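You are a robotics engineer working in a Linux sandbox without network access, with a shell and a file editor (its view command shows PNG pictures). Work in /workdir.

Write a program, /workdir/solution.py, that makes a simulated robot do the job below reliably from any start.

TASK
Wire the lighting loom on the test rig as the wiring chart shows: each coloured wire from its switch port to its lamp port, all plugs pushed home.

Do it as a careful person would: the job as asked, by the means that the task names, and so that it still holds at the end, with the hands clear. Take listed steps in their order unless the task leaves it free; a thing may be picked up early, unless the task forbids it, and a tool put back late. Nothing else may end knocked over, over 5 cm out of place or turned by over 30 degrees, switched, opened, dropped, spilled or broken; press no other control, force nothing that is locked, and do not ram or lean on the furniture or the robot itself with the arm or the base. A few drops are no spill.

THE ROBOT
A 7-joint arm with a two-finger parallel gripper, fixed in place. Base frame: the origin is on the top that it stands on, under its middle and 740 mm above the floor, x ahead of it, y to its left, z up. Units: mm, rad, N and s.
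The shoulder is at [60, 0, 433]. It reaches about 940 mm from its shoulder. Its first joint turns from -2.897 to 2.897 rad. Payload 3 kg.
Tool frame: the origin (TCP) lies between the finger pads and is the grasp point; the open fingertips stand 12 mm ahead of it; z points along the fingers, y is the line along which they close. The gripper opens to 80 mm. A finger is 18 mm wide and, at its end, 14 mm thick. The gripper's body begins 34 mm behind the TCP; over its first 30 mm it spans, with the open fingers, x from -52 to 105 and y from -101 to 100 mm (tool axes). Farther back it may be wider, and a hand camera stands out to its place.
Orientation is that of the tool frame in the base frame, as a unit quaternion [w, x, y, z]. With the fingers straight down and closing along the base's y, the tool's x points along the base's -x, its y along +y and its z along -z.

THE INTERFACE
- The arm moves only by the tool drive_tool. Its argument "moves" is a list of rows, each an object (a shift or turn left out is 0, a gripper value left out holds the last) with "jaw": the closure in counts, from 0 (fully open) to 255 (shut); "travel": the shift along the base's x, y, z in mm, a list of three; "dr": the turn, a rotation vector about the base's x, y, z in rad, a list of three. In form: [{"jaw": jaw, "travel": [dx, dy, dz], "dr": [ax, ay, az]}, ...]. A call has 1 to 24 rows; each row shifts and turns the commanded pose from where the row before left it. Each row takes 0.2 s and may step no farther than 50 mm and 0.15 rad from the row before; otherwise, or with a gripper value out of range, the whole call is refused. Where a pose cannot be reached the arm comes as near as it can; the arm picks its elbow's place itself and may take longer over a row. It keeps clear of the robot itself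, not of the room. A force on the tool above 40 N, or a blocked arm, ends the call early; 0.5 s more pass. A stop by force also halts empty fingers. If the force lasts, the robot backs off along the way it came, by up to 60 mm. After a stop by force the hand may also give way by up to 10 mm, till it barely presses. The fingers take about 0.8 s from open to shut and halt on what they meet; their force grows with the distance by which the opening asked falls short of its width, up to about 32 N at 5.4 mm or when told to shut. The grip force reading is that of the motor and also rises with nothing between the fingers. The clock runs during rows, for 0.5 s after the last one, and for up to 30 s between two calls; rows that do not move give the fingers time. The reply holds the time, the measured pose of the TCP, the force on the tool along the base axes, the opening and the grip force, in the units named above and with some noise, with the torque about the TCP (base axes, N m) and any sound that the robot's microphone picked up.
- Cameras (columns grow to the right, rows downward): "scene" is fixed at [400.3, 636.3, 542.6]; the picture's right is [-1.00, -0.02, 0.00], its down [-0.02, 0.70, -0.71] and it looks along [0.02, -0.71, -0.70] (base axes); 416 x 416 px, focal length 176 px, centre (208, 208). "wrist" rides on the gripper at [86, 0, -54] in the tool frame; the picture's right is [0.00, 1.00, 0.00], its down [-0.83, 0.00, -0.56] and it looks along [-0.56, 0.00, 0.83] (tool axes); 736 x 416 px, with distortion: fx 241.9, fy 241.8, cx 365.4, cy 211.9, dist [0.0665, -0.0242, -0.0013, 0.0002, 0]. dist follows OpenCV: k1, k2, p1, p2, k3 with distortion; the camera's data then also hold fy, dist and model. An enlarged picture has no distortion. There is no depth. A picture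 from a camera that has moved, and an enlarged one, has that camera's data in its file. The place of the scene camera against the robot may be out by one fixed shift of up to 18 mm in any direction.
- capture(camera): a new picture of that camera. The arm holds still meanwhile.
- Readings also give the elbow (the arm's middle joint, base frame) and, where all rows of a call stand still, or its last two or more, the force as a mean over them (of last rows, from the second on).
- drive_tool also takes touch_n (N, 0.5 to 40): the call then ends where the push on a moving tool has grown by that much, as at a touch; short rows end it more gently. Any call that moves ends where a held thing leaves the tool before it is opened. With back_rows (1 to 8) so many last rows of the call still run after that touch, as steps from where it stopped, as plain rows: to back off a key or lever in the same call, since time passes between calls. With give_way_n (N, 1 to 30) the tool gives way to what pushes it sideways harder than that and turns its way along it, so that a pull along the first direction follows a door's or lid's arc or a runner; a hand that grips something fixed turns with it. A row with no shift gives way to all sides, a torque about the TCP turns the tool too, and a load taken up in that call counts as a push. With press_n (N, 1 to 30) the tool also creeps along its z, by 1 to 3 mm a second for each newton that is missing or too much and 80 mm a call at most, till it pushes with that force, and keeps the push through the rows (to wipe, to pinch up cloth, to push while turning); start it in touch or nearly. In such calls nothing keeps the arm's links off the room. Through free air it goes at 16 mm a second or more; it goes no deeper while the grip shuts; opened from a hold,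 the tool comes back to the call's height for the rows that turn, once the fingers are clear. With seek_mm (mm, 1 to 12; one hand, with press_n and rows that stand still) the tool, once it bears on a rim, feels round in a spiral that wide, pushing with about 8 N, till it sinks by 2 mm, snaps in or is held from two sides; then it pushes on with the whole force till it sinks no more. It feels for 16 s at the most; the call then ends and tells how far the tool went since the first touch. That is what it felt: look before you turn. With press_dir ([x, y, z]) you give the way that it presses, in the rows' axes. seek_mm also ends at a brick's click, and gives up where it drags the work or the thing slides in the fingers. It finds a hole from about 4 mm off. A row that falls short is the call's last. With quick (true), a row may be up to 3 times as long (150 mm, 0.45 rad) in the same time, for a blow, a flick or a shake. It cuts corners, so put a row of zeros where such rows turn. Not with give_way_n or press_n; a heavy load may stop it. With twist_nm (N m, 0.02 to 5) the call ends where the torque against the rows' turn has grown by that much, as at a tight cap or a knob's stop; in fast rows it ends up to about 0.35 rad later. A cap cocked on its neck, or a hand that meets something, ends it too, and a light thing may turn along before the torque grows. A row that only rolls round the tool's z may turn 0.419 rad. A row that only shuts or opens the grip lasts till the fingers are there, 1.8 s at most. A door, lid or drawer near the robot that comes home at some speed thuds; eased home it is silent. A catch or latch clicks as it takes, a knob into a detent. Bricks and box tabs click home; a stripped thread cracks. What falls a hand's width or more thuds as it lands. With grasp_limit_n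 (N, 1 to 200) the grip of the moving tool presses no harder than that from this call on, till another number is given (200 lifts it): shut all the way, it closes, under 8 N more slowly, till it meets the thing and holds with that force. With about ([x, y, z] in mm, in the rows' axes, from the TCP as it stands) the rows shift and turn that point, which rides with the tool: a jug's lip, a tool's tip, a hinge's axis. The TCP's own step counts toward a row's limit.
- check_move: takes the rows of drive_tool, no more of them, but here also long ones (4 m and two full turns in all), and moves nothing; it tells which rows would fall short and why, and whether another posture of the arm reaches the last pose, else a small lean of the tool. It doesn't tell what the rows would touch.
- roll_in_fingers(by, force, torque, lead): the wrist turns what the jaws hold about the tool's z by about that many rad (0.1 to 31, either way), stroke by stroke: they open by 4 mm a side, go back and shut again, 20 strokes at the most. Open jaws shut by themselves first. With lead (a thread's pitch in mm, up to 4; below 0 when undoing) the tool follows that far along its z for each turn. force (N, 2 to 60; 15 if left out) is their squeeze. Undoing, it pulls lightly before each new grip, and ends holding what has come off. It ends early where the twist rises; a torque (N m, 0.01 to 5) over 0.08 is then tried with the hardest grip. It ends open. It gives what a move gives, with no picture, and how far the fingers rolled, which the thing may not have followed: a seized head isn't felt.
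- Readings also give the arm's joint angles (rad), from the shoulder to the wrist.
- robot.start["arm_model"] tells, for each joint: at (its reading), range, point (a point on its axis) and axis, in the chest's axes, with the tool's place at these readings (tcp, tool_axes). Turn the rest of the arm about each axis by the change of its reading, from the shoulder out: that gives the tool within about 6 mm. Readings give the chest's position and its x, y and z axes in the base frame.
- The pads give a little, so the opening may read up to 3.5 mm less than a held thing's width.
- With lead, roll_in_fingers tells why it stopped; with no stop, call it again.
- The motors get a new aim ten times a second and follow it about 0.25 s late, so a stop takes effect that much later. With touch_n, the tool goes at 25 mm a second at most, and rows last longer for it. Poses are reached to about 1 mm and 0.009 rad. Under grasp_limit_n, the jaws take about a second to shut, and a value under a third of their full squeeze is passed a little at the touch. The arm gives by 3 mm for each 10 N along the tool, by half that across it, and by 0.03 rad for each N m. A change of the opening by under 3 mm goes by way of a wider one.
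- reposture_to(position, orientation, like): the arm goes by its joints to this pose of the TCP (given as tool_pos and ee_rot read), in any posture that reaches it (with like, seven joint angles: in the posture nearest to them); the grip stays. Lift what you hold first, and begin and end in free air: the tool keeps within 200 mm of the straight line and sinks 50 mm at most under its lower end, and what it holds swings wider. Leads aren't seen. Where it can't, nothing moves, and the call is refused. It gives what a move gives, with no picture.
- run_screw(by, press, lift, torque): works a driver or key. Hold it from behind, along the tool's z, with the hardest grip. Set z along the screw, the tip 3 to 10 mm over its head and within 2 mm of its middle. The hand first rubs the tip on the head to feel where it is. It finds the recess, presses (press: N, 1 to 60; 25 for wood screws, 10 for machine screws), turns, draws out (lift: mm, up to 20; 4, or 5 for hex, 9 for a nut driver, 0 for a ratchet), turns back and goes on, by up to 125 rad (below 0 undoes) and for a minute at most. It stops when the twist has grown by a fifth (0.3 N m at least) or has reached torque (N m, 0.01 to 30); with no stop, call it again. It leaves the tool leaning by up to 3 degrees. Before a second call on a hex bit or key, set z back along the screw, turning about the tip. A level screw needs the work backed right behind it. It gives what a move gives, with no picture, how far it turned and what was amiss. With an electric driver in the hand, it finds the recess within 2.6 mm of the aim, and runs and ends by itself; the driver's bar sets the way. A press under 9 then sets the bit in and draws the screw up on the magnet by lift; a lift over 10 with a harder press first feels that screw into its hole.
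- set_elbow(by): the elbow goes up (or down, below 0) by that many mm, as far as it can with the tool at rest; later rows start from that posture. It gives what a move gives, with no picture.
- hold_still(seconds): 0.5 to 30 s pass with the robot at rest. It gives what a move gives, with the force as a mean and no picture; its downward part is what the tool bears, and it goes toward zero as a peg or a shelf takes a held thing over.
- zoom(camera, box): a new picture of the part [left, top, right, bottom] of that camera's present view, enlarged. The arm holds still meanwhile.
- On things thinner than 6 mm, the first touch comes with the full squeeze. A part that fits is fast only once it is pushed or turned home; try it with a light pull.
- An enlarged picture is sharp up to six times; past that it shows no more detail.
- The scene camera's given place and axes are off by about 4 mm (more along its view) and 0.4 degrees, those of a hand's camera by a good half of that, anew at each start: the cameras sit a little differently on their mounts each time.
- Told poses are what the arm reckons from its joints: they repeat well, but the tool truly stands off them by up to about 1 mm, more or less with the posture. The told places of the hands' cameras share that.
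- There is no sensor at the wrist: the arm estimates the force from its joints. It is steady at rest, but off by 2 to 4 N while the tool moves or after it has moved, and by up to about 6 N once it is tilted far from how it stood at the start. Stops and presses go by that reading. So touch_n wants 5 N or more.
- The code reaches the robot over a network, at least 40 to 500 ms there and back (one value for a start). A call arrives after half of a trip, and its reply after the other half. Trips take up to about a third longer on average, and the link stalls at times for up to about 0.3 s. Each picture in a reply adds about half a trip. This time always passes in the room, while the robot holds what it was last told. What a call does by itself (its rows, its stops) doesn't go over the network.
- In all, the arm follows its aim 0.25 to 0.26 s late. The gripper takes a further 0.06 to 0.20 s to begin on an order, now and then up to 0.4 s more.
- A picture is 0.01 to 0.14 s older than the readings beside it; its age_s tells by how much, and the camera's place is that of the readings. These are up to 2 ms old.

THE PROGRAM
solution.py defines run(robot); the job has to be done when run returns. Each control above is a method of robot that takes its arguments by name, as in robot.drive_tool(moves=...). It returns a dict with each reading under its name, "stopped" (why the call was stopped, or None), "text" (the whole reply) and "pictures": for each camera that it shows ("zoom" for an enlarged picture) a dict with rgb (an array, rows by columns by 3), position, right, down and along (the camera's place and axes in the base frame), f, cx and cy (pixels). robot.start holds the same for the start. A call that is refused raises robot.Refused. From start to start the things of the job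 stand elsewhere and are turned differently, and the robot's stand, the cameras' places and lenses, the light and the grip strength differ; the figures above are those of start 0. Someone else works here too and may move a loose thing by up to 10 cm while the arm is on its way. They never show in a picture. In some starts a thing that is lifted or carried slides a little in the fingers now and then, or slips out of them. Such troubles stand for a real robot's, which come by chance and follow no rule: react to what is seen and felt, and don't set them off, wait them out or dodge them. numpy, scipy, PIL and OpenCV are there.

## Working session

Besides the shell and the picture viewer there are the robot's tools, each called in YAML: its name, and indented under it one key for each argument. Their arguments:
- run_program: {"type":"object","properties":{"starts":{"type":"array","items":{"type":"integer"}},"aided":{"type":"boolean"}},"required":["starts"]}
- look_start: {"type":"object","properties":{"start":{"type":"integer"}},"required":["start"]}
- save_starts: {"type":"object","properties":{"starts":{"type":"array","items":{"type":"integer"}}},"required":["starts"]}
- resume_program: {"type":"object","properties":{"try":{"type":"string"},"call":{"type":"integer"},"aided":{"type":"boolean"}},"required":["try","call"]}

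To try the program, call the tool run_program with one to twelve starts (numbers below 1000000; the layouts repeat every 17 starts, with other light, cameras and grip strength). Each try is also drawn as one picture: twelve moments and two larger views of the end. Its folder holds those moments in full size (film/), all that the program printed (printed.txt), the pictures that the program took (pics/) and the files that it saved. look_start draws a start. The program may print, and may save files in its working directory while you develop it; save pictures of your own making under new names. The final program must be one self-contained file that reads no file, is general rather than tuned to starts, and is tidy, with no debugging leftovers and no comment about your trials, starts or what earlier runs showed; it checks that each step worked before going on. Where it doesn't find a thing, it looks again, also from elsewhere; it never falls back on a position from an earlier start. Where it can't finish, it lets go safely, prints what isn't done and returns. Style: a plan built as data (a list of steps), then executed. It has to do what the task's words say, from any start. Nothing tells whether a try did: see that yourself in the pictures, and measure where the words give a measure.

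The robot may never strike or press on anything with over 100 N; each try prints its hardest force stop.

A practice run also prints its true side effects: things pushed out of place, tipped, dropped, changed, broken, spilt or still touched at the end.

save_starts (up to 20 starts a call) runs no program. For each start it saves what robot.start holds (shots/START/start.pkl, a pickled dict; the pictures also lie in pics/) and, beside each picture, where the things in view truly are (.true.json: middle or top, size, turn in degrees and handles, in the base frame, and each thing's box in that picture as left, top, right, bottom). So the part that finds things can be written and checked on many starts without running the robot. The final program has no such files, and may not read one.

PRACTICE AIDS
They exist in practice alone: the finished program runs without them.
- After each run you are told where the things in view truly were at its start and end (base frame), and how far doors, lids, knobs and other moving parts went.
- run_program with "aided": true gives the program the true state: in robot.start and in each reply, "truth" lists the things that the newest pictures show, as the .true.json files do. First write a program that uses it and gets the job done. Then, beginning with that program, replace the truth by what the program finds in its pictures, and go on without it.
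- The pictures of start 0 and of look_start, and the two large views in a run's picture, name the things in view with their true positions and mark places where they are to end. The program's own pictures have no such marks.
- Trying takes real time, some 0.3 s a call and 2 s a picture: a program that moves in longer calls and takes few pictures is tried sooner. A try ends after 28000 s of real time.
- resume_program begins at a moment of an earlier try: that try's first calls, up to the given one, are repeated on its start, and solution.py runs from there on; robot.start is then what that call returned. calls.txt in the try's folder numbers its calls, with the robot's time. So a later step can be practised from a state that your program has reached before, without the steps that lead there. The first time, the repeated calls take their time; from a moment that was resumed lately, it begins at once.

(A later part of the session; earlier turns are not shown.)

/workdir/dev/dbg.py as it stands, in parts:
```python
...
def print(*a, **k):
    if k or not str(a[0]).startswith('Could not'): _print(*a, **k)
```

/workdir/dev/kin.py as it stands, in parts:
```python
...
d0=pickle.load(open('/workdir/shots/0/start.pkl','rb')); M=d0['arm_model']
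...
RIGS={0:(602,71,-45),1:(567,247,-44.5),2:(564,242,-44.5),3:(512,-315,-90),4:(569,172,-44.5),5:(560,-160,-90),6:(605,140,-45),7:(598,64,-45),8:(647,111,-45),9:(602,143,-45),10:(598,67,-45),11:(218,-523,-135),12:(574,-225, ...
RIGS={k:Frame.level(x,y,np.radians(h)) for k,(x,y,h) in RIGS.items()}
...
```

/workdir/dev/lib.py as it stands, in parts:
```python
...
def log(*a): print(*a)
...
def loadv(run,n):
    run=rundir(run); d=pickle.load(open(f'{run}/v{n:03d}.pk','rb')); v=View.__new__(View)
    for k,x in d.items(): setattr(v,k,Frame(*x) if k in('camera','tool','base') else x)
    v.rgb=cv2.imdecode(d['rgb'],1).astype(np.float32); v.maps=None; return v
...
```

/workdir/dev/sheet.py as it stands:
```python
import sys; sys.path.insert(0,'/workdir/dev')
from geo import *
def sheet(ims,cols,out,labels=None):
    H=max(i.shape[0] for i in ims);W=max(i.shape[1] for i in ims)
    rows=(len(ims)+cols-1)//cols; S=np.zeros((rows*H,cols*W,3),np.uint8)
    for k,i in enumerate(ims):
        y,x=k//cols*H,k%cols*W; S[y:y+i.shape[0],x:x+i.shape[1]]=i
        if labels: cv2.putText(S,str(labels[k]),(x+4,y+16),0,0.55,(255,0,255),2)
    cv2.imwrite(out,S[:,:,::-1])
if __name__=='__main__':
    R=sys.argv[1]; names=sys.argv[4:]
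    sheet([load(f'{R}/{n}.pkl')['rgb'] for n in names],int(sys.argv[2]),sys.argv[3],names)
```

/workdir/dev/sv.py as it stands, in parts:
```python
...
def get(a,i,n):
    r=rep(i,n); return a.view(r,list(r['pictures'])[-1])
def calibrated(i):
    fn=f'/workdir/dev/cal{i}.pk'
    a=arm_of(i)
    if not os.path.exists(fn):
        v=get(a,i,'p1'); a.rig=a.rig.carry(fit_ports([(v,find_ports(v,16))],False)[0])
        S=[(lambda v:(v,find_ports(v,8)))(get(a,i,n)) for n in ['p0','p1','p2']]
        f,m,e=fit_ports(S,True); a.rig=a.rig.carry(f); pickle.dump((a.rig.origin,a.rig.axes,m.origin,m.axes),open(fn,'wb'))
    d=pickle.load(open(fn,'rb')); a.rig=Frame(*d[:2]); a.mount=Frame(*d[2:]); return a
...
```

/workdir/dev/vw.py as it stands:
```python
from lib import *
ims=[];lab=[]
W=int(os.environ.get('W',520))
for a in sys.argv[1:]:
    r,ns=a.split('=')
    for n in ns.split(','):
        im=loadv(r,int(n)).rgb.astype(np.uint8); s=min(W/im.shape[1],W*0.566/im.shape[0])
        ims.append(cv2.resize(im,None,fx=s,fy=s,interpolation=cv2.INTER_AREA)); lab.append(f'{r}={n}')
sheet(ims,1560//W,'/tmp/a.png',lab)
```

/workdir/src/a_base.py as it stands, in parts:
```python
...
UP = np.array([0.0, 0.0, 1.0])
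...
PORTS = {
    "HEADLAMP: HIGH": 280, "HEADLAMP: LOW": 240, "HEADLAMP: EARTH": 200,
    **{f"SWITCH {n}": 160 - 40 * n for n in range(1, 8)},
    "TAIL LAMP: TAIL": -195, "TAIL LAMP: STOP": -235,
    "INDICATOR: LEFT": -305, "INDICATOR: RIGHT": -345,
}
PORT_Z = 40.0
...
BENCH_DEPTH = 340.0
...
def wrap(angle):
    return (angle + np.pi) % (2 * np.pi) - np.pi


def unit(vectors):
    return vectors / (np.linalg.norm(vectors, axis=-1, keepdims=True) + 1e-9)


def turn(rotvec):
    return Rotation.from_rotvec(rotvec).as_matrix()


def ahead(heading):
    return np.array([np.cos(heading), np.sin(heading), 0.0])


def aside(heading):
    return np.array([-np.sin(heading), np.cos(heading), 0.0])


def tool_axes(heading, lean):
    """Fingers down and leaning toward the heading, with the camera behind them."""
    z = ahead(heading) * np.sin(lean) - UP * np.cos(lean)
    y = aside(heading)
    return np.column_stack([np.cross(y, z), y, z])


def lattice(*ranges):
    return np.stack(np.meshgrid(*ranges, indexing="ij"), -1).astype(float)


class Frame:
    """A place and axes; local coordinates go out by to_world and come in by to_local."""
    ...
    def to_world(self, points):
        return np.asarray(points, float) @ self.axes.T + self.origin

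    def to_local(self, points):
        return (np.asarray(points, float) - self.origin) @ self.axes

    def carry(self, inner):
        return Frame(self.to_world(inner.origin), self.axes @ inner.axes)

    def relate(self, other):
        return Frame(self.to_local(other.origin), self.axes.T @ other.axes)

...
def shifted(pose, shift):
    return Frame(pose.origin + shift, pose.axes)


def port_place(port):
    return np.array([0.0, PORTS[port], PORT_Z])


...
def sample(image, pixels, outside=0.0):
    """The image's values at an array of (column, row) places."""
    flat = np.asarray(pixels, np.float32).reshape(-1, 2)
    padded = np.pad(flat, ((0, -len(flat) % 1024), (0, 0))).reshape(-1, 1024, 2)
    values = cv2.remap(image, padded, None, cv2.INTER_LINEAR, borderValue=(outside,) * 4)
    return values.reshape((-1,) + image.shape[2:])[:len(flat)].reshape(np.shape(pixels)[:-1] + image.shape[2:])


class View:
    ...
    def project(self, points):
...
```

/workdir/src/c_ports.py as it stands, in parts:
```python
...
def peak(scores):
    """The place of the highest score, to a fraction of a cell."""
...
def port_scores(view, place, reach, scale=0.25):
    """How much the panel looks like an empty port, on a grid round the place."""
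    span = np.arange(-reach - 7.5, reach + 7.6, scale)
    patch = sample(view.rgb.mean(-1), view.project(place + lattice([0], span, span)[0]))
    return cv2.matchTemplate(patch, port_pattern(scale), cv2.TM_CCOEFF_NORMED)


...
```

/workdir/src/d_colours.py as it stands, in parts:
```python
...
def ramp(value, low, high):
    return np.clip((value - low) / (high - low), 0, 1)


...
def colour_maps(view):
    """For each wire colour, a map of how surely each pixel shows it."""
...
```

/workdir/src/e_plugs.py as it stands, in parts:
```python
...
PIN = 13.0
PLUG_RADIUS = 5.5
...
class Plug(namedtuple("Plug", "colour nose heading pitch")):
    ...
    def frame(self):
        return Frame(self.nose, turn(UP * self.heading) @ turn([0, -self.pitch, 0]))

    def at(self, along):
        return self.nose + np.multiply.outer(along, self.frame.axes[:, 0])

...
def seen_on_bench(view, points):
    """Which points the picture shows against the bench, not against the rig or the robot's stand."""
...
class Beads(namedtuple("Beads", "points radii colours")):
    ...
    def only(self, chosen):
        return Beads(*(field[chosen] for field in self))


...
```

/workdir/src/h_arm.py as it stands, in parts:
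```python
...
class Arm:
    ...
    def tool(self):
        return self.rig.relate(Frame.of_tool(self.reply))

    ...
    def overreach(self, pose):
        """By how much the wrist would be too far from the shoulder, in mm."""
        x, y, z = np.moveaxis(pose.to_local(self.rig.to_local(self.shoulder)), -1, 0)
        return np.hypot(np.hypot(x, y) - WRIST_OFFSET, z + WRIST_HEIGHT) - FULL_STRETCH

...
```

View /tmp/a.png

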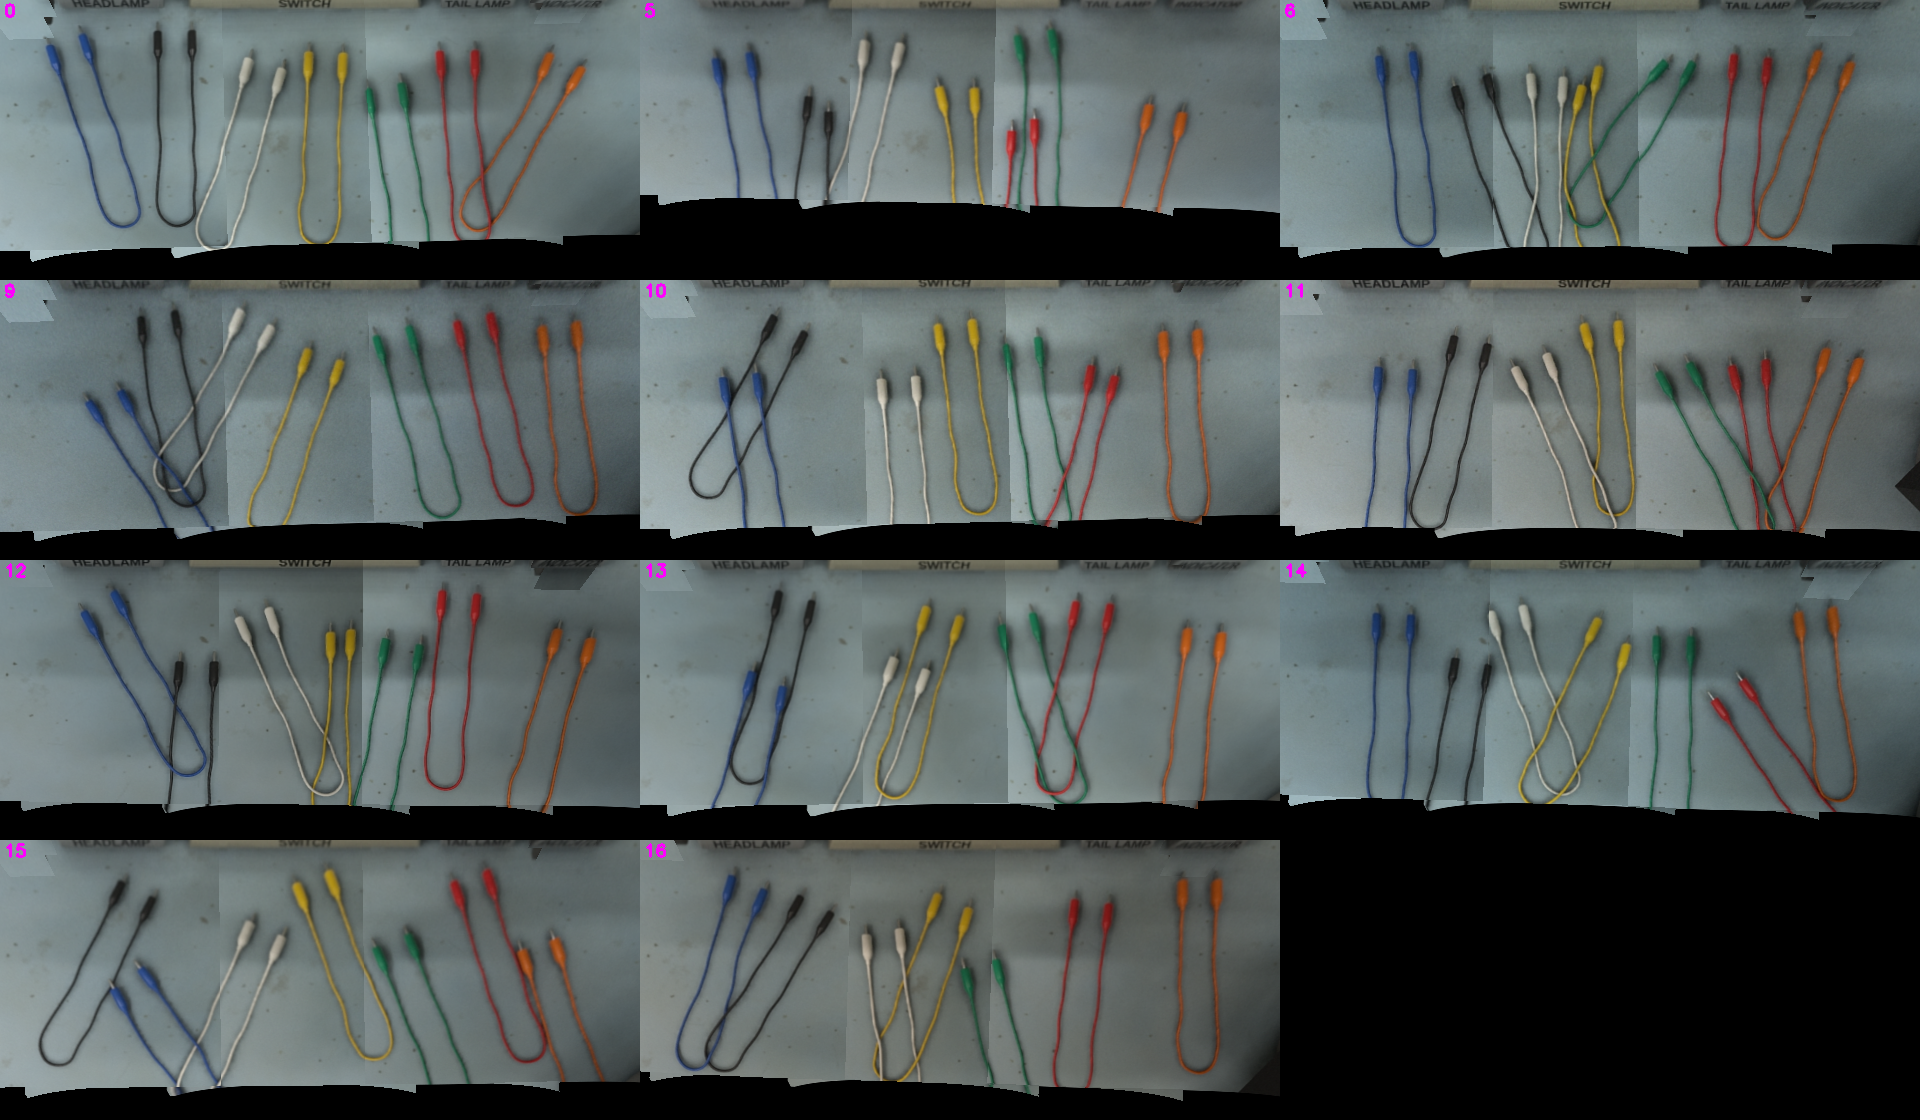

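```bash
cd /workdir && for s in 5 12; do echo "## $s"; sed 's/  */ /g; s/\[ /[/g' runs/014_start$s/log.txt | awk '/=====/{p=($0~/orange|LEFT|STOP/)} p' | grep -v "check \|! None snap" | cut -c1-150 | head -48; done
```

```text
## 5
[43] ===== green INDICATOR: LEFT 207.0 [0.4 0.7 -0.5 2.4 0.3 0.1 1.3]
[46] inspect gre(-30,-134,5.7 h9 p0.00)
[46] grip leaning cost 0.0 [-21. 0. 9.8] skew 0.00 lean 0.30 20.0 None refused 0
[47] shut 10.4 [0.3 -0.1 -0.5] [1.7 3.4 -0.7]
[47] TROUBLE plug the green wire into INDICATOR: LEFT the hand did not get where it was sent
[47] ===== green INDICATOR: LEFT 234.2 [0.2 0.6 -0.3 3. 0.2 -0.4 1.4]
[52] survey gre(-55,-275,7.1 h-10 p-0.16)
[55] inspect gre(-55,-274,8.0 h-10 p-0.16)
[55] grip leaning cost 0.0 [-22.2 -0. 7.4] skew 0.00 lean 0.14 20.0 None refused 0
[56] shut 10.7 [0.8 0.3 0. ] [1.2 2.2 -0.9]
[56] roll -0.15
[57] port None
[57] pushed snap [0.4 0.9 0.2] [-20.5 5.8 0.5] 10.7
[62] ===== red TAIL LAMP: STOP 303.5 [0.4 0.7 -0.5 2.5 0.4 0. 1.1]
[65] inspect red(-136,-112,6.0 h-3 p-0.01)
[65] grip upright cost 5.9 [-21. -0. 7.7] skew 0.00 lean 0.00 16.0 None refused 0
[66] shut 11.5 [0.2 0.1 2. ] [1.5 0.3 6. ]
[66] RELOCATE red(-160,-87,7.5 h0 p0.00)
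[69] inspect red(-152,-89,5.7 h-4 p0.02)
[69] grip leaning cost 0.0 [-21. -0. 9.8] skew 0.00 lean 0.30 20.0 None refused 0
[70] shut 10.4 [0.4 0.2 0.6] [-0.5 4.3 -3.5]
[71] port None
[71] pushed snap [0.3 0.8 0.1] [-15.5 4.2 -0.9] 10.4
[71] ===== orange INDICATOR: RIGHT 357.3 [0.3 0.6 -0.5 2.9 0. -0.4 1.4]
[74] inspect ora(-132,-295,6.1 h-13 p0.01) ora(-122,-253,6.7 h-12 p0.02)
[74] grip leaning cost 0.0 [-21. 0. 9.8] skew 0.00 lean 0.30 20.0 None refused 0
[75] shut 10.4 [-0.4 0. -0. ] [1.5 2.9 2.1]
[75] roll -0.3
[76] port None
[76] ! TOUCH13 snap [-21.6 -341.2 48.9] [0.2 4.1 -2.5]
[76] pushed snap [-0.2 0.6 -0.4] [0.2 4.1 -2.5] 10.4
[76] ===== orange SWITCH 7 384.8 [0.4 0.6 -0.5 3. 0.4 -0.1 1.1]
[79] inspect ora(-109,-238,6.4 h25 p0.01)
[79] grip leaning cost 5.4 [-21. -0. 9.8] skew 0.15 lean 0.30 19.6 [-12. -8. 0.] refused 0
[80] shut 10.4 [0.5 0.3 1.1] [-0.2 2.7 -0.2]
[81] port [0. -0.4 0. ]
[81] pushed [-2.4 1.1 -0. ] [-19.8 2.4 1.7] 10.4
[81] pushed [-2.2 0.6 -0.1] [-16.8 2.2 2.8] 10.4
## 12
[48] ===== red TAIL LAMP: STOP 258.1 [0.2 1.3 -0.6 1.1 0.4 0.8 1.3]
[51] inspect red(-38,-214,5.6 h-5 p0.01) red(-34,-172,5.6 h-5 p0.01)
[51] grip leaning cost 0.0 [-21. 0. 9.8] skew 0.00 lean 0.30 20.0 None refused 0
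[52] shut 9.8 [0. 0.2 -0.1] [-0.5 0.8 0.2]
[53] port [0. 0.1 0. ]
[53] pushed snap [-0. 0.5 0.2] [-16.3 0.7 1. ] 9.8
[73] ===== green INDICATOR: LEFT 406.6 [0.2 0.7 -0.5 2.3 -0. 0.1 1.4]
[76] inspect gre(-96,-146,6.4 h1 p-0.01)
[76] grip leaning cost 1.5 [-21. -0. 9.8] skew 0.00 lean 0.30 20.0 [4. 16. 0.] refused 0
[77] shut 9.8 [-0.1 0.2 -0. ] [-1.1 -0.7 -1.4]
[77] TROUBLE plug the green wire into INDICATOR: LEFT the hand did not get where it was sent
[77] ===== green INDICATOR: LEFT 438.2 [0.1 0.6 -0.5 3. -0. -0.4 1.4]
[78] STRAIGHTEN [-2.5 0.2 1.9 3. 0. 0.4 1. ]
[82] survey gre(-44,-286,6.5 h-29 p0.00)
[85] inspect gre(-44,-286,5.7 h-29 p-0.03)
[85] grip leaning cost 0.8 [-21. -0. 9.8] skew 0.15 lean 0.30 23.6 None refused 0
[86] shut 9.8 [-0. 0.1 0.3] [-0.4 2.4 -0.5]
[86] roll -0.15
[87] port [0. 0.1 -0.1]
[87] pushed snap [-0.5 0.2 0.3] [-20.5 1.4 2. ] 9.8
[87] ===== orange INDICATOR: RIGHT 487.0 [-0.1 0.6 -0.2 2.9 0.8 -0.3 0.5]
[90] inspect ora(-81,-313,6.0 h-16 p-0.00) ora(-92,-354,6.0 h-16 p-0.02)
[90] grip leaning cost 2.2 [-21. 0. 9.8] skew -0.45 lean 0.30 30.8 None refused 6
[91] TROUBLE plug the orange wire into INDICATOR: RIGHT a finger came down on something
[91] ===== orange INDICATOR: RIGHT 502.3 [-0.2 0.5 0.1 3. 1. -0.4 1.3]
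[94] inspect ora(-81,-313,5.9 h-16 p-0.00) ora(-92,-354,5.9 h-16 p-0.01)
[94] grip leaning cost 2.2 [-21. 0. 9.8] skew -0.45 lean 0.30 30.8 None refused 9
[95] TROUBLE plug the orange wire into INDICATOR: RIGHT a finger came down on something
[95] ===== orange INDICATOR: RIGHT 519.5 [-0.2 0.5 0.1 3. 1. -0.4 1.3]
[98] inspect ora(-81,-313,6.4 h-16 p-0.00) ora(-92,-354,6.4 h-16 p-0.02)
[98] grip leaning cost 2.2 [-21. -0. 9.8] skew -0.45 lean 0.30 30.8 None refused 18
[99] TROUBLE plug the orange wire into INDICATOR: RIGHT a finger came down on something
[99] ===== orange INDICATOR: RIGHT 537.6 [-0.2 0.5 0.1 3. 1. -0.4 1.4]
[102] inspect ora(-81,-313,5.7 h-16 p0.00) ora(-92,-354,5.5 h-16 p-0.02)
[102] grip upright cost 6.5 [-21. -0. 7.7] skew -0.70 lean 0.00 36.8 None refused 15
[103] shut 10.4 [-0.1 -0.1 0.2] [-2.2 -0.1 -1.3]
[103] RELOCATE ora(-83,-278,7.6 h0 p0.00)
[106] inspect ora(-78,-279,6.1 h-1 p0.01) ora(-81,-314,6.0 h-17 p0.00)
[106] grip leaning cost 4.1 [-10. 0. 9.8] skew 0.00 lean 0.30 16.0 None refused 0
[107] shut 10.1 [0. 0.3 -0.1] [-0.5 0. -1.3]
[108] port [0. 0.3 0.1]
[108] ! TOUCH13 snap [-11.6 -344.7 49.9] [-2.1 -0.1 -2. ]
[108] pushed snap [-1.5 0.1 0.1] [-2.1 -0.1 -2. ] 10.1
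[108] ===== orange SWITCH 7 593.0 [0.8 1. -0.8 2.8 2.4 0.5 -0.6]
[111] inspect ora(-44,-258,5.9 h43 p0.02)
[111] grip wire cost 8.4 [-88.7 0.4 6.8] skew 0.00 lean 0.00 12 None refused 0
[112] shut 1.1 [-0.2 0.6 0.3] [-1.6 -0.3 -1.7]
[112] RELOCATE ora(-112,-280,7.9 h0 p0.00)
```

```bash
cd /workdir/dev && python3 vw.py 14:1=23,40,111,116 14:3=38 14:5=91 14:7=33 14:4=66,57; python3 -c "
from kin import *
print(RG.T); print(d0['arm_model'].keys())
for i in range(17): print(i,RIGS[i].to_local([60,0,0]).round(),end='; ')"
```

```text
[[-2.86 -1.73 -2.86  0.1  -2.86 -0.58 -3.65]
 [ 2.86  1.73  2.86  3.04  2.86  3.12  2.08]]
dict_keys(['at', 'range', 'point', 'axis', 'slides', 'tcp', 'tool_axes'])
0 [-333. -433.    0.]; 1 [-188. -532.    0.]; 2 [-190. -526.    0.]; 3 [-315. -452.    0.]; 4 [-242. -479.    0.]; 5 [-160. -500.    0.]; 6 [-286. -484.    0.]; 7 [-335. -426.    0.]; 8 [-337. -494.    0.]; 9 [-282. -484.    0.]; 10 [-333. -428.    0.]; 11 [-258. -482.    0.]; 12 [-225. -514.    0.]; 13 [-329. -441.    0.]; 14 [-286. -486.    0.]; 15 [-333. -436.    0.]; 16 [-235. -489.    0.]; 
```

View /tmp/a.png

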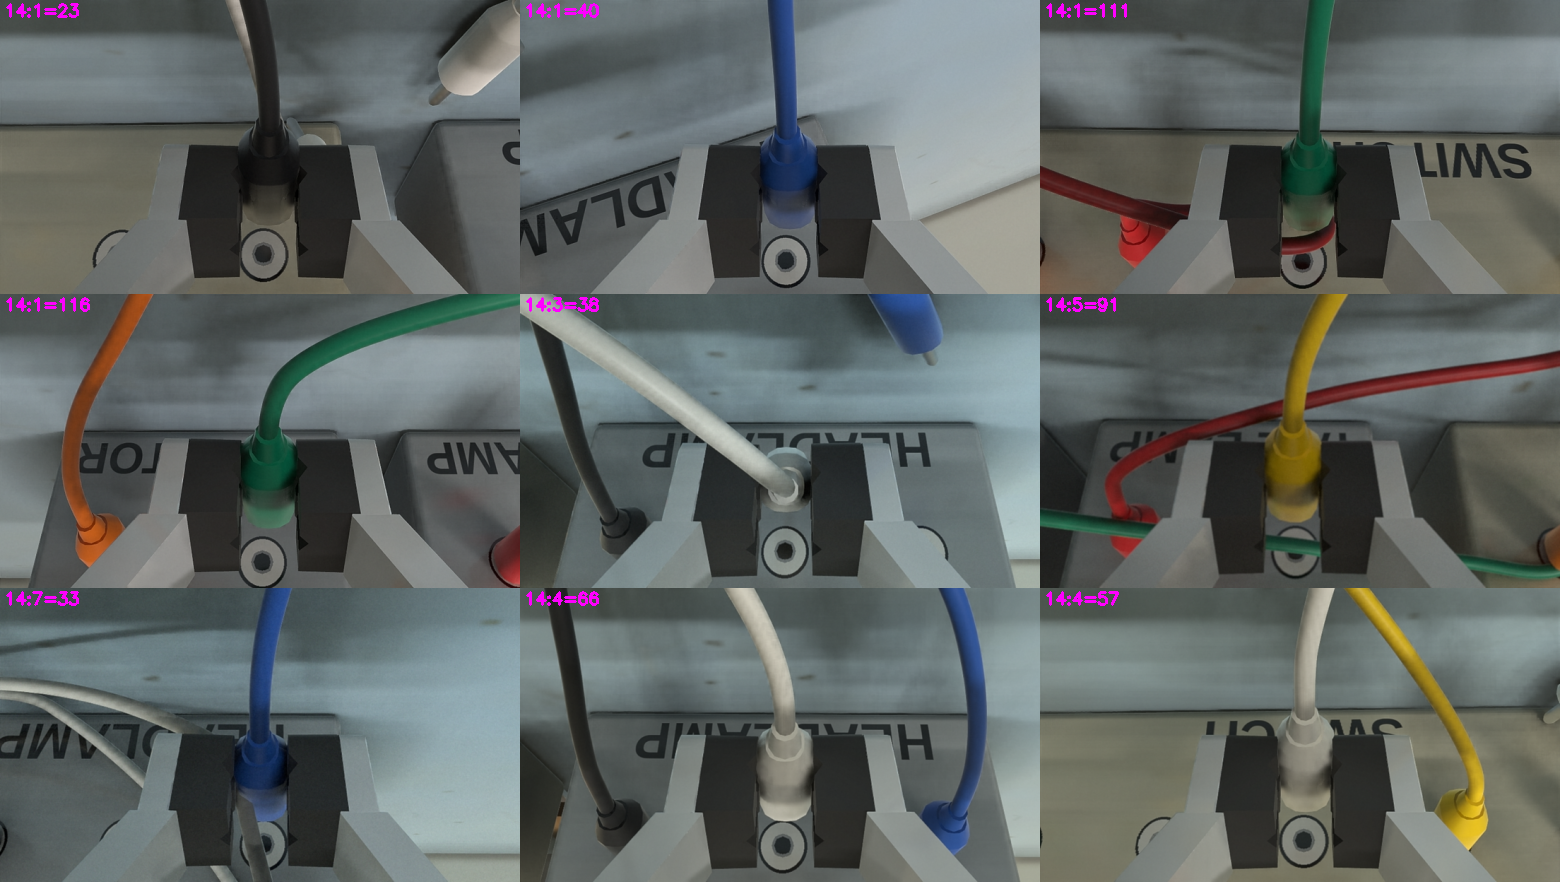

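```bash
cd /workdir/dev && cat > t.py <<'E'
from lib import *
import re
out=[]
for d in sorted(glob.glob('/workdir/runs/01[24]_start*')):
    L=open(d+'/log.txt').read().split('\n')
    for k,l in enumerate(L):
        m=re.match(r'\[(\d+)\]\s+port',l)
        if m:
            b=[x for x in L[:k] if '=====' in x][-1]
            port=[p for p in PORTS if p+' ' in b][0]
            v=loadv(d,int(m[1])); sc=port_scores(v,port_place(port),3)
            res=[x for x in L[k:] if 'pushed' in x or 'TROUBLE' in x][0]
            out.append((round(float(sc.max()),2),d[-10:].replace('_start',':'),m[1],'snap' in res,(peak(sc)*.25-3).round(1).tolist()))
out.sort()
for o in out[:22]: print(o)
print(len(out)); print([o for o in out[22:] if not o[3]])
E
python3 t.py; grep -n "" ../runs/014_start12/calls.txt | awk -F'[ :]+' '1' | sed -n 1,3p | cut -c1-300; grep -n "49[5-9]\.\|50[0-2]\." ../runs/014_start12/calls.txt | cut -c1-260 | head
```

```text
(0.2, '014:7', '62', False, [0.3, -0.3])
(0.49, '014:7', '33', True, [0.1, 0.2])
(0.52, '014:5', '91', False, [-0.3, 0.2])
(0.6, '014:1', '111', False, [-0.0, 0.1])
(0.61, '014:1', '116', True, [0.0, -0.1])
(0.61, '014:5', '57', True, [-0.2, 0.4])
(0.69, '014:5', '81', False, [-0.4, 0.0])
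(0.69, '014:7', '38', True, [0.2, 0.0])
(0.7, '012:0', '63', True, [-0.2, -0.4])
(0.73, '014:4', '39', True, [-0.0, 0.1])
(0.74, '014:7', '43', True, [0.2, -0.3])
(0.75, '014:1', '40', True, [0.1, 0.2])
(0.75, '014:7', '28', False, [-0.2, 0.1])
(0.75, '014:7', '57', True, [0.3, 0.1])
(0.76, '014:1', '82', True, [-0.1, -0.3])
(0.76, '014:4', '66', True, [0.0, 0.2])
(0.76, '014:5', '76', True, [0.0, 0.4])
(0.77, '012:7', '127', True, [-0.2, -0.0])
(0.77, '014:1', '23', True, [-0.1, 0.2])
(0.77, '014:1', '77', True, [-0.1, -0.1])
(0.78, '014:1', '62', True, [-0.1, -0.2])
(0.78, '014:1', '67', True, [-0.3, -0.3])
134
[(0.79, '014:4', '109', False, [-0.0, -0.2]), (0.79, '14:12', '24', False, [-0.3, -0.2]), (0.82, '014:3', '102', False, [-0.0, 0.4]), (0.82, '014:5', '96', False, [-0.3, -0.0]), (0.82, '014:7', '90', False, [0.1, 0.0]), (0.83, '012:3', '73', False, [-0.2, 0.0]), (0.88, '014:3', '38', False, [0.0, 0.2])]
1:1 1.6 s drive_tool
2:2 5.0 s drive_tool
3:3 6.5 s set_elbow
399:399 496.4 s drive_tool
400:400 498.9 s drive_tool
401:401 499.0 s capture
402:402 500.7 s drive_tool
403:403 502.3 s drive_tool
```

```bash
cd /workdir && grep -h -B3 -A2 "FORCE" runs/01[24]_start*/log.txt | sed 's/  */ /g; s/\[ /[/g' | grep -v inspect | cut -c1-150; grep -h "pop\|thud\|left\|slid" runs/01[24]_start*/log.txt | cut -c1-200; cat src/f_chart.py | head -30
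```

```text
[96] grip wire cost 8.2 [-60.1 8.3 7.7] skew 0.00 lean 0.00 12 [0. 0. 0.] refused 1
[97] shut 1.5 [-0.2 0.2 0.2] [-1.1 0.2 1.9]
[97] RELOCATE yel(-37,-44,7.5 h0 p0.00)
[97] ! FORCE7 53N None [-81.6 -55.5 12.5] [-2.9 -1.1 2.8]
[100] ! None thud [-119.7 -239.6 189.7] [-1.1 -0.8 1.1]
--
[96] ===== yellow TAIL LAMP: TAIL 569.0 [1.3 0.9 -0.6 2. 0.5 0.4 1.1]
[99] grip upright cost 11.1 [-21. 0. 7.7] skew -0.15 lean 0.00 23.6 [-4. 0. 0.] refused 0
[100] ! FORCE1 74N None [-100. 17.1 15.6] [0.4 -0.7 2.9]
[100] shut 2.4 [-0.9 -0.7 2.3] [-0.7 -0.7 3.4]
[100] RELOCATE yel(-126,-4,7.5 h0 p0.00)
--
[241] survey
[244] grip leaning cost 2.1 [-18.2 0. 7.2] skew 0.00 lean 0.00 16.0 None refused 0
[244] ! FORCE8 78N thud [-114.8 58.7 24.4] [1.2 -0.2 -0.6]
[244] TROUBLE plug the green wire into INDICATOR: LEFT the hand did not get where it was sent
[251] check HEADLAMP: EARTH 0.65 [9.7 -3.4 -0.3]
[100]    ! None thud [-119.7 -239.6  189.7] [-1.1 -0.8  1.1]
[80]    ! stopped in row 3: the held thing left the tool; the commanded pose is now the measured one None [-166.5   43.4   23. ] [-2.7 -0.1 -0.3]
[244]    ! FORCE8 78N thud [-114.8   58.7   24.4] [ 1.2 -0.2 -0.6]
# ---------------------------------------------------------------- reading the chart

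LAMP_PORTS = [name for name in PORTS if not name.startswith("SWITCH")]
LETTER_WIDTHS = {"I ": 10, ":": 12, "FLT": 22, "EPS": 24, "ACDHNR": 26, "GO": 28, "M": 30, "W": 34}


def on_chart(y, z):
    """Points of the board that leans behind the rig."""
    y, z = np.meshgrid(y, z)
    return np.stack([64 + 0.32 * z, y, z], -1)


def cropped(ink, size):
    rows, columns = np.nonzero(ink > 0.45 * ink.max())
    part = ink[rows.min():rows.max() + 1, columns.min():columns.max() + 1]
    return cv2.resize(part, size, interpolation=cv2.INTER_AREA)


def lettering(text):
    """The text in bold capitals."""
    cells = []
    for letter in text:
        cell = np.zeros((25, next(w for group, w in LETTER_WIDTHS.items() if letter in group)), np.float32)
        if letter == ":":
            cell[7:12, 4:8] = cell[20:, 4:8] = 1
        elif letter != " ":
            glyph = cv2.putText(np.zeros((130, 130), np.uint8), letter, (12, 110), cv2.FONT_HERSHEY_SIMPLEX, 4, 1, 16)
            margin = 0 if letter in "ATW" else 2
            cell[:, margin:cell.shape[1] - margin] = cropped(np.float32(glyph), (cell.shape[1] - 2 * margin, 25))
        cells.append(cell)
```

```bash
cd /workdir && cp -r src /tmp/src_014 && cat > src/g_grips.py <<'E'
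# ---------------------------------------------------------------- choosing a grip

LEAN = 0.3                  # keeps the gripper's body off the lamps when the plug is home
HEADINGS = (-1.1, 2.6)      # the headings to which the wrist turns without a change of posture
FINGER = 14.0               # a finger's thickness
HOVER = 13.5                # a wire above this height can be brushed aside

# For each kind of grip: how high the fingertips stay over the bench, and the TCP over what is gripped.
GRIP_HEIGHTS = {"leaning": (1.2, 7.5), "upright": (1.2, 7.5), "shallow": (4.3, 10.5), "wire": (0.3, 2.0)}

# The hand's corners in the tool's frame: its body, the camera and what stands opposite, the fingertips.
HAND = np.vstack([corners.reshape(-1, 3) for corners in (
    lattice([-18, 18], [-100, 100], [-34]), lattice([-27, 27], [-100, 100], [-60]),
    lattice([-52, 105], [-45, 45], [-56]), lattice([-9, 9], [-27, 27], [12]))])

Grip = namedtuple("Grip", "around kind cost pose heading skew lean gap entry")


def tip_drop(lean):
    """How far the fingertips reach below the TCP."""
    return 12 * np.cos(lean) + 9 * abs(np.sin(lean))


def overlap(beads, places, heading, lean, half_width, front=9.5):
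    """By how much each bead reaches into the space that the fingers pass on their way down or up."""
    offset = beads.points - places[..., None, :]
    along, across = offset @ ahead(heading), np.abs(offset @ aside(heading))
    front, rear = front + 10 * np.sin(lean), 9.5 + offset[..., 2] * np.tan(lean)
    return beads.radii + np.minimum(np.minimum(front - along, rear + along), half_width - across)


class Surroundings:
    """A loose plug with the wires round it and the plugs that are already in their ports."""

    def __init__(self, plug, beads, filled, arm):
        self.plug, self.beads, self.arm = plug, beads, arm
        self.rigid = lattice(np.arange(-46, 0, 8), [PORTS[port] for port in filled], [PORT_Z]).reshape(-1, 3)
        along, across, above = plug.frame.to_local(beads.points).T
        self.own = beads.colours == plug.colour
        body = self.own & (along > -48) & (along < 6) & (np.abs(across) < 5) & (np.abs(above) < 10)
        pin = np.isin(beads.colours, ["black", "white"]) & (np.abs(along - 7) < 9) & (np.abs(across) < 3) & (above < 6)
        self.itself = body | pin
        self.trailing = self.own & (along < 0) & (np.abs(across) < 5 - 0.08 * along)

    def hand_fits(self, places, axes, gap):
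        """At which of the places the hand is within reach and keeps off the rig and the plugs in it."""
        x, y, z = np.moveaxis((self.rigid - places[..., None, :]) @ axes, -1, 0)
        body = (np.abs(x) < 27) & (np.abs(y) < 107) & (z < -27.5)
        fingers = (np.abs(x) < 15) & (np.abs(y) < gap / 2 + FINGER + 2 - 0.5 * z)
        clear = ~(body | fingers).any(-1) & (places[..., 0] + (HAND @ axes[0]).max() < -4)
        return clear & (self.arm.overreach(Frame(places, axes)) < 0)

    def way_in(self, near, place, heading, lean, pin_ahead):
        """The nearest offset at which the fingers and the pin pass between the raised wires, and its cost."""
        span = np.arange(-52, 53, 4)
        offsets = lattice(span, span, [0]).reshape(-1, 3)
        costs = 0.05 * np.linalg.norm(offsets, axis=1)
        for lowest, half_width, front, price in ((HOVER, FINGER, 9.5, 20), (7, 5, pin_ahead, 6 * (pin_ahead > 0))):
            wires = self.beads.only(near & (self.beads.points[:, 2] > lowest)).only(slice(None, None, 2))
            depth = overlap(wires, place + offsets, heading, lean, half_width, front).max(1, initial=-9)
            costs += price * ramp(depth, -5, 1)
        costs[~self.hand_fits(place + offsets, tool_axes(heading, lean), 0)] = np.inf
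        return offsets[costs.argmin()], costs.min()

    def grip(self, kind, cost, target, heading, skew, lean, gap, others):
        """The grip, with the cost of whatever is in the fingers' way added; None where the hand does not fit."""
        margin, above = GRIP_HEIGHTS[kind]
        place = np.r_[target[:2], max(tip_drop(lean) + margin, target[2] + above)]
        if not HEADINGS[0] <= heading <= HEADINGS[1] or not self.hand_fits(place, tool_axes(heading, lean), gap):
            return None
        near = others & (np.linalg.norm(self.beads.points - place, axis=1) < 90)
        beads = self.beads.only(near)
        along, across, _ = ((beads.points - place) @ turn(UP * heading)).T
        z, depth = beads.points[:, 2], overlap(beads, place, heading, lean, gap / 2 + FINGER)
        tips = place[2] - tip_drop(lean) + np.clip(along + 6, 0, 18) * np.sin(lean)
        pliant = (beads.radii < 3) & (np.abs(across) > PLUG_RADIUS)
        rise = np.maximum(np.where(pliant, 4.5, z + beads.radii) - tips, 0)
        pinched = (np.abs(across) < gap / 2 - 1) & (z > tips)
        hindrance = np.where(rise > 5, 25, rise * (1 + 5 * abs(lean)) + 4 * pinched)
        cost += (hindrance * ramp(depth, -2, 1) * (z <= HOVER)).max(initial=0)
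        pin_ahead = (self.plug.at(PIN) - place) @ ahead(heading) * (kind == "leaning")
        over_pin = (overlap(beads, place, heading, lean, 5, pin_ahead) > -3) & (z > 7) & (along > 0) & (pin_ahead > 0)
        entry = None
        if (over_pin | (depth > -4) & (z > HOVER)).any():
            entry, detour = self.way_in(near & ~self.trailing, place, heading, lean, pin_ahead)
            cost += 0.5 + detour
        return Grip(self, kind, cost, Frame(place, tool_axes(heading, lean)), heading, skew, lean, gap, entry)

    def plug_grips(self):
        """Grips on the plug's body: leaning, to take it to its port, or otherwise, to shift it first."""
        plug = self.plug
        kinds = [("leaning", 0, 0, np.clip(LEAN + plug.pitch, 0.0, 0.36)), ("upright", 3, 0, 0.0),
                 ("upright", 4, np.pi, 0.0), ("upright", 5, 0, -0.5), ("shallow", 4, 0, 0.0), ("shallow", 5, np.pi, 0.0)]
        skews = (0, 0.15, -0.15, 0.3, -0.3, 0.45, -0.45, 0.7, -0.7)
        for (kind, cost, flip, lean), skew in itertools.product(kinds, skews):
            heading = wrap(plug.heading + skew + flip)
            alongs = (-21, -17) if kind == "leaning" else (-18, -10)
            for along, (slack, shift) in itertools.product(alongs, ((9, 0), (5, 0), (9, 2), (9, -2))):
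                extra = 0.15 * (along - alongs[0]) + 5 * abs(skew) + 0.3 * (slack < 9) + 0.2 * abs(shift)
                yield self.grip(kind, cost + extra, plug.at(along) + shift * aside(heading), heading, skew, lean,
                                2 * PLUG_RADIUS + slack + 24 * abs(skew), ~self.itself)

    def wire_path(self):
        """Points along the wire from the plug's tail on, bridging what other wires hide."""
        wire = self.beads.points[self.own & (self.beads.radii < 3)]
        path, course = [self.plug.at(-36)], -ahead(self.plug.heading)
        for _ in range(18):
            steps = (wire - path[-1]) * [1, 1, 0.5]
            lengths = np.linalg.norm(steps, axis=1)
            costs = np.where(lengths > 8, lengths + 30 * (1 - unit(steps) @ course), np.inf)
            if costs.min(initial=np.inf) > 32:
                break
            path.append(wire[np.linalg.norm(steps - steps[costs.argmin()], axis=1) < 3].mean(0))
            course = unit(0.5 * course + unit((path[-1] - path[-2]) * [1, 1, 0]))
        return np.array(path)

    def wire_grips(self):
        """Grips on the wire behind the plug, to draw the plug out of a crowd or away from the rig."""
        path = self.wire_path()
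        for before, point, after in zip(path[1:], path[2:], path[3:]):
            course = unit(before - after)
            itself = self.own & (np.linalg.norm(np.cross(self.beads.points - point, course)[:, 2:], axis=1) < 5)
            cost = 7 + 0.025 * np.linalg.norm(point - path[0])
            for flip, lean, skew in itertools.product((0, np.pi), (0.0, 0.35, -0.5), (0, 0.4, -0.4)):
                heading = wrap(np.arctan2(course[1], course[0]) + flip + skew)
                yield self.grip("wire", cost + 10 * abs(lean) + 8 * abs(skew) + 0.3 * flip, point, heading, skew, lean,
                                12 + 18 * abs(skew), ~itself | (self.beads.radii > 3))

    def grips(self):
        return [grip for grip in (*self.plug_grips(), *self.wire_grips()) if grip is not None]

    def held_by(self, grip, tool):
        """The plug's pose in the tool's frame, once the fingers have squared it and its wire has straightened."""
        plug = self.plug
        way = (plug.nose - tool.origin) * [1, 1, 0]
        heading = grip.heading + np.pi * (way @ ahead(grip.heading) < 0)
        nose = np.r_[(tool.origin + np.linalg.norm(way) * ahead(heading))[:2], plug.nose[2]]
        return tool.relate(plug._replace(nose=nose, heading=heading).frame)

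    def free_place(self, grip, held):
        """A pose of the hand that lays the held plug, turned toward the rig, where there is room beside it."""
        by_wire = grip.kind == "wire"
        pointing = np.arctan2(*grip.pose.carry(held).axes[1::-1, 0])
        swing = np.clip(pointing, -0.8, 0.8) if by_wire else pointing
        heading = np.clip(grip.heading - swing, -0.6, 2.9)
        axes, pointing = tool_axes(heading, grip.lean), pointing + heading - grip.heading
        span = np.arange(-96, 97, 4)
        start = self.plug.at(-15)
        middles = np.clip(start + lattice(span, span[6:-6], [0]).reshape(-1, 3), [-260, -280, 0], [-75, 300, 0])
        middles[:, 2] = PLUG_RADIUS + 2
        places = middles - axes @ held.to_world([-15, 0, 0])
        places[:, 2] = np.maximum(places[:, 2], tip_drop(grip.lean) + 5)
        others = self.beads.only(~self.itself & ~self.trailing).only(slice(None, None, 2))
        offset = np.abs(others.points - middles[:, None])
        crowding = others.radii + np.minimum(34 - offset[..., 0], 30 - offset[..., 1])
        costs = (crowding * np.where(others.points[:, 2] < HOVER + 5, 1.0, 0.4)).max(1, initial=0)
        costs += 0.07 * np.linalg.norm(middles - start, axis=1)
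        costs += 0.4 * by_wire * np.maximum((middles - start) @ ahead(pointing) + 30, 0)
        costs += 30 * ~self.hand_fits(middles + [5, 10, 8], tool_axes(0.7 * pointing, LEAN), 20)
        costs[~self.hand_fits(places, axes, 20)] = np.inf
        return Frame(places[costs.argmin()], axes) if costs.min() < np.inf else shifted(grip.pose, [-60, 0, 4])


E
cat >> src/e_plugs.py <<'E'

def crossings(views):
    """For each pair of colours, the area in which the first wire is seen to lie across the second, in mm²."""
    points = lattice(np.arange(-BENCH_DEPTH, 0), np.arange(-110, 110), [4])[:, :, 0]
    ends = [np.round(7 * ahead(angle)[:2]).astype(int) for angle in np.arange(0, np.pi, np.pi / 12)]
    strokes = [cv2.line(np.zeros((15, 15), np.uint8), (7 - end).tolist(), (7 + end).tolist(), 1) for end in ends]
    areas = Counter()
    for view in views:
        strip = points + [0, view.camera.origin[1], 0]
        pixels, shown = view.project(strip), seen_on_bench(view, strip)
        masks = {colour: shown & (sample(share, pixels) > 0.5) for colour, share in colour_maps(view).items()}
        for lower, mask in masks.items():
            gaps = np.any([cv2.morphologyEx(np.uint8(mask), cv2.MORPH_CLOSE, stroke) for stroke in strokes], 0) & ~mask
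            areas |= Counter({(upper, lower): int((gaps & masks[upper]).sum()) for upper in masks})
    return areas

E
cd dev && cat > t.py <<'E'
from sv import *
for i in range(17):
    a=calibrated(i); t=time.time(); c=crossings([get(a,i,n) for n in('t0','t1','t2')])
    print(i,' '.join(f'{u[:3]}>{l[:3]}:{n}/{c[l,u]}' for (u,l),n in c.items() if n>=c[l,u]))
E
python3 t.py
```

```text
0 red>ora:47/15
1 ora>red:22/9 yel>gre:17/0 bla>whi:31/2 blu>bla:20/0 blu>whi:25/0
2 gre>yel:2/0 whi>yel:19/2 whi>gre:13/0
3 red>gre:69/10 bla>gre:37/7 red>bla:38/1 ora>red:7/0 yel>ora:21/9 gre>yel:30/6 bla>yel:1/0 blu>bla:43/0 whi>bla:26/5
4 ora>red:2/0 gre>yel:34/7 gre>bla:7/0 blu>whi:7/0
5 
6 bla>yel:35/0 yel>gre:47/17 whi>bla:16/0
7 gre>red:36/18 bla>red:5/1 gre>bla:38/4 yel>bla:10/7 whi>bla:15/14 whi>blu:9/0
8 gre>red:12/0 gre>yel:10/0 red>bla:1/0 whi>bla:83/11
9 blu>bla:21/7 whi>bla:29/13 blu>whi:24/0
10 red>gre:9/0 bla>gre:1/0 blu>bla:33/0
11 ora>red:40/5 gre>red:9/0 yel>ora:1/0 gre>ora:12/0 bla>yel:2/0 whi>yel:3/0 whi>bla:1/0
12 yel>gre:31/0 yel>bla:74/0 yel>whi:1/0 blu>bla:21/8
13 bla>red:9/0 red>gre:16/7 bla>gre:4/2 yel>whi:9/0 blu>bla:3/0
14 yel>whi:13/0
15 ora>red:65/0 gre>whi:10/0 blu>bla:1/0 whi>bla:5/0 blu>whi:6/0
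16 whi>yel:20/6 whi>bla:1/0 blu>bla:26/7
```

```bash
cd /workdir/dev && python3 vw.py 14:1=13,16,18,20,22,25,28,32,37
```

```text
(no output)
```

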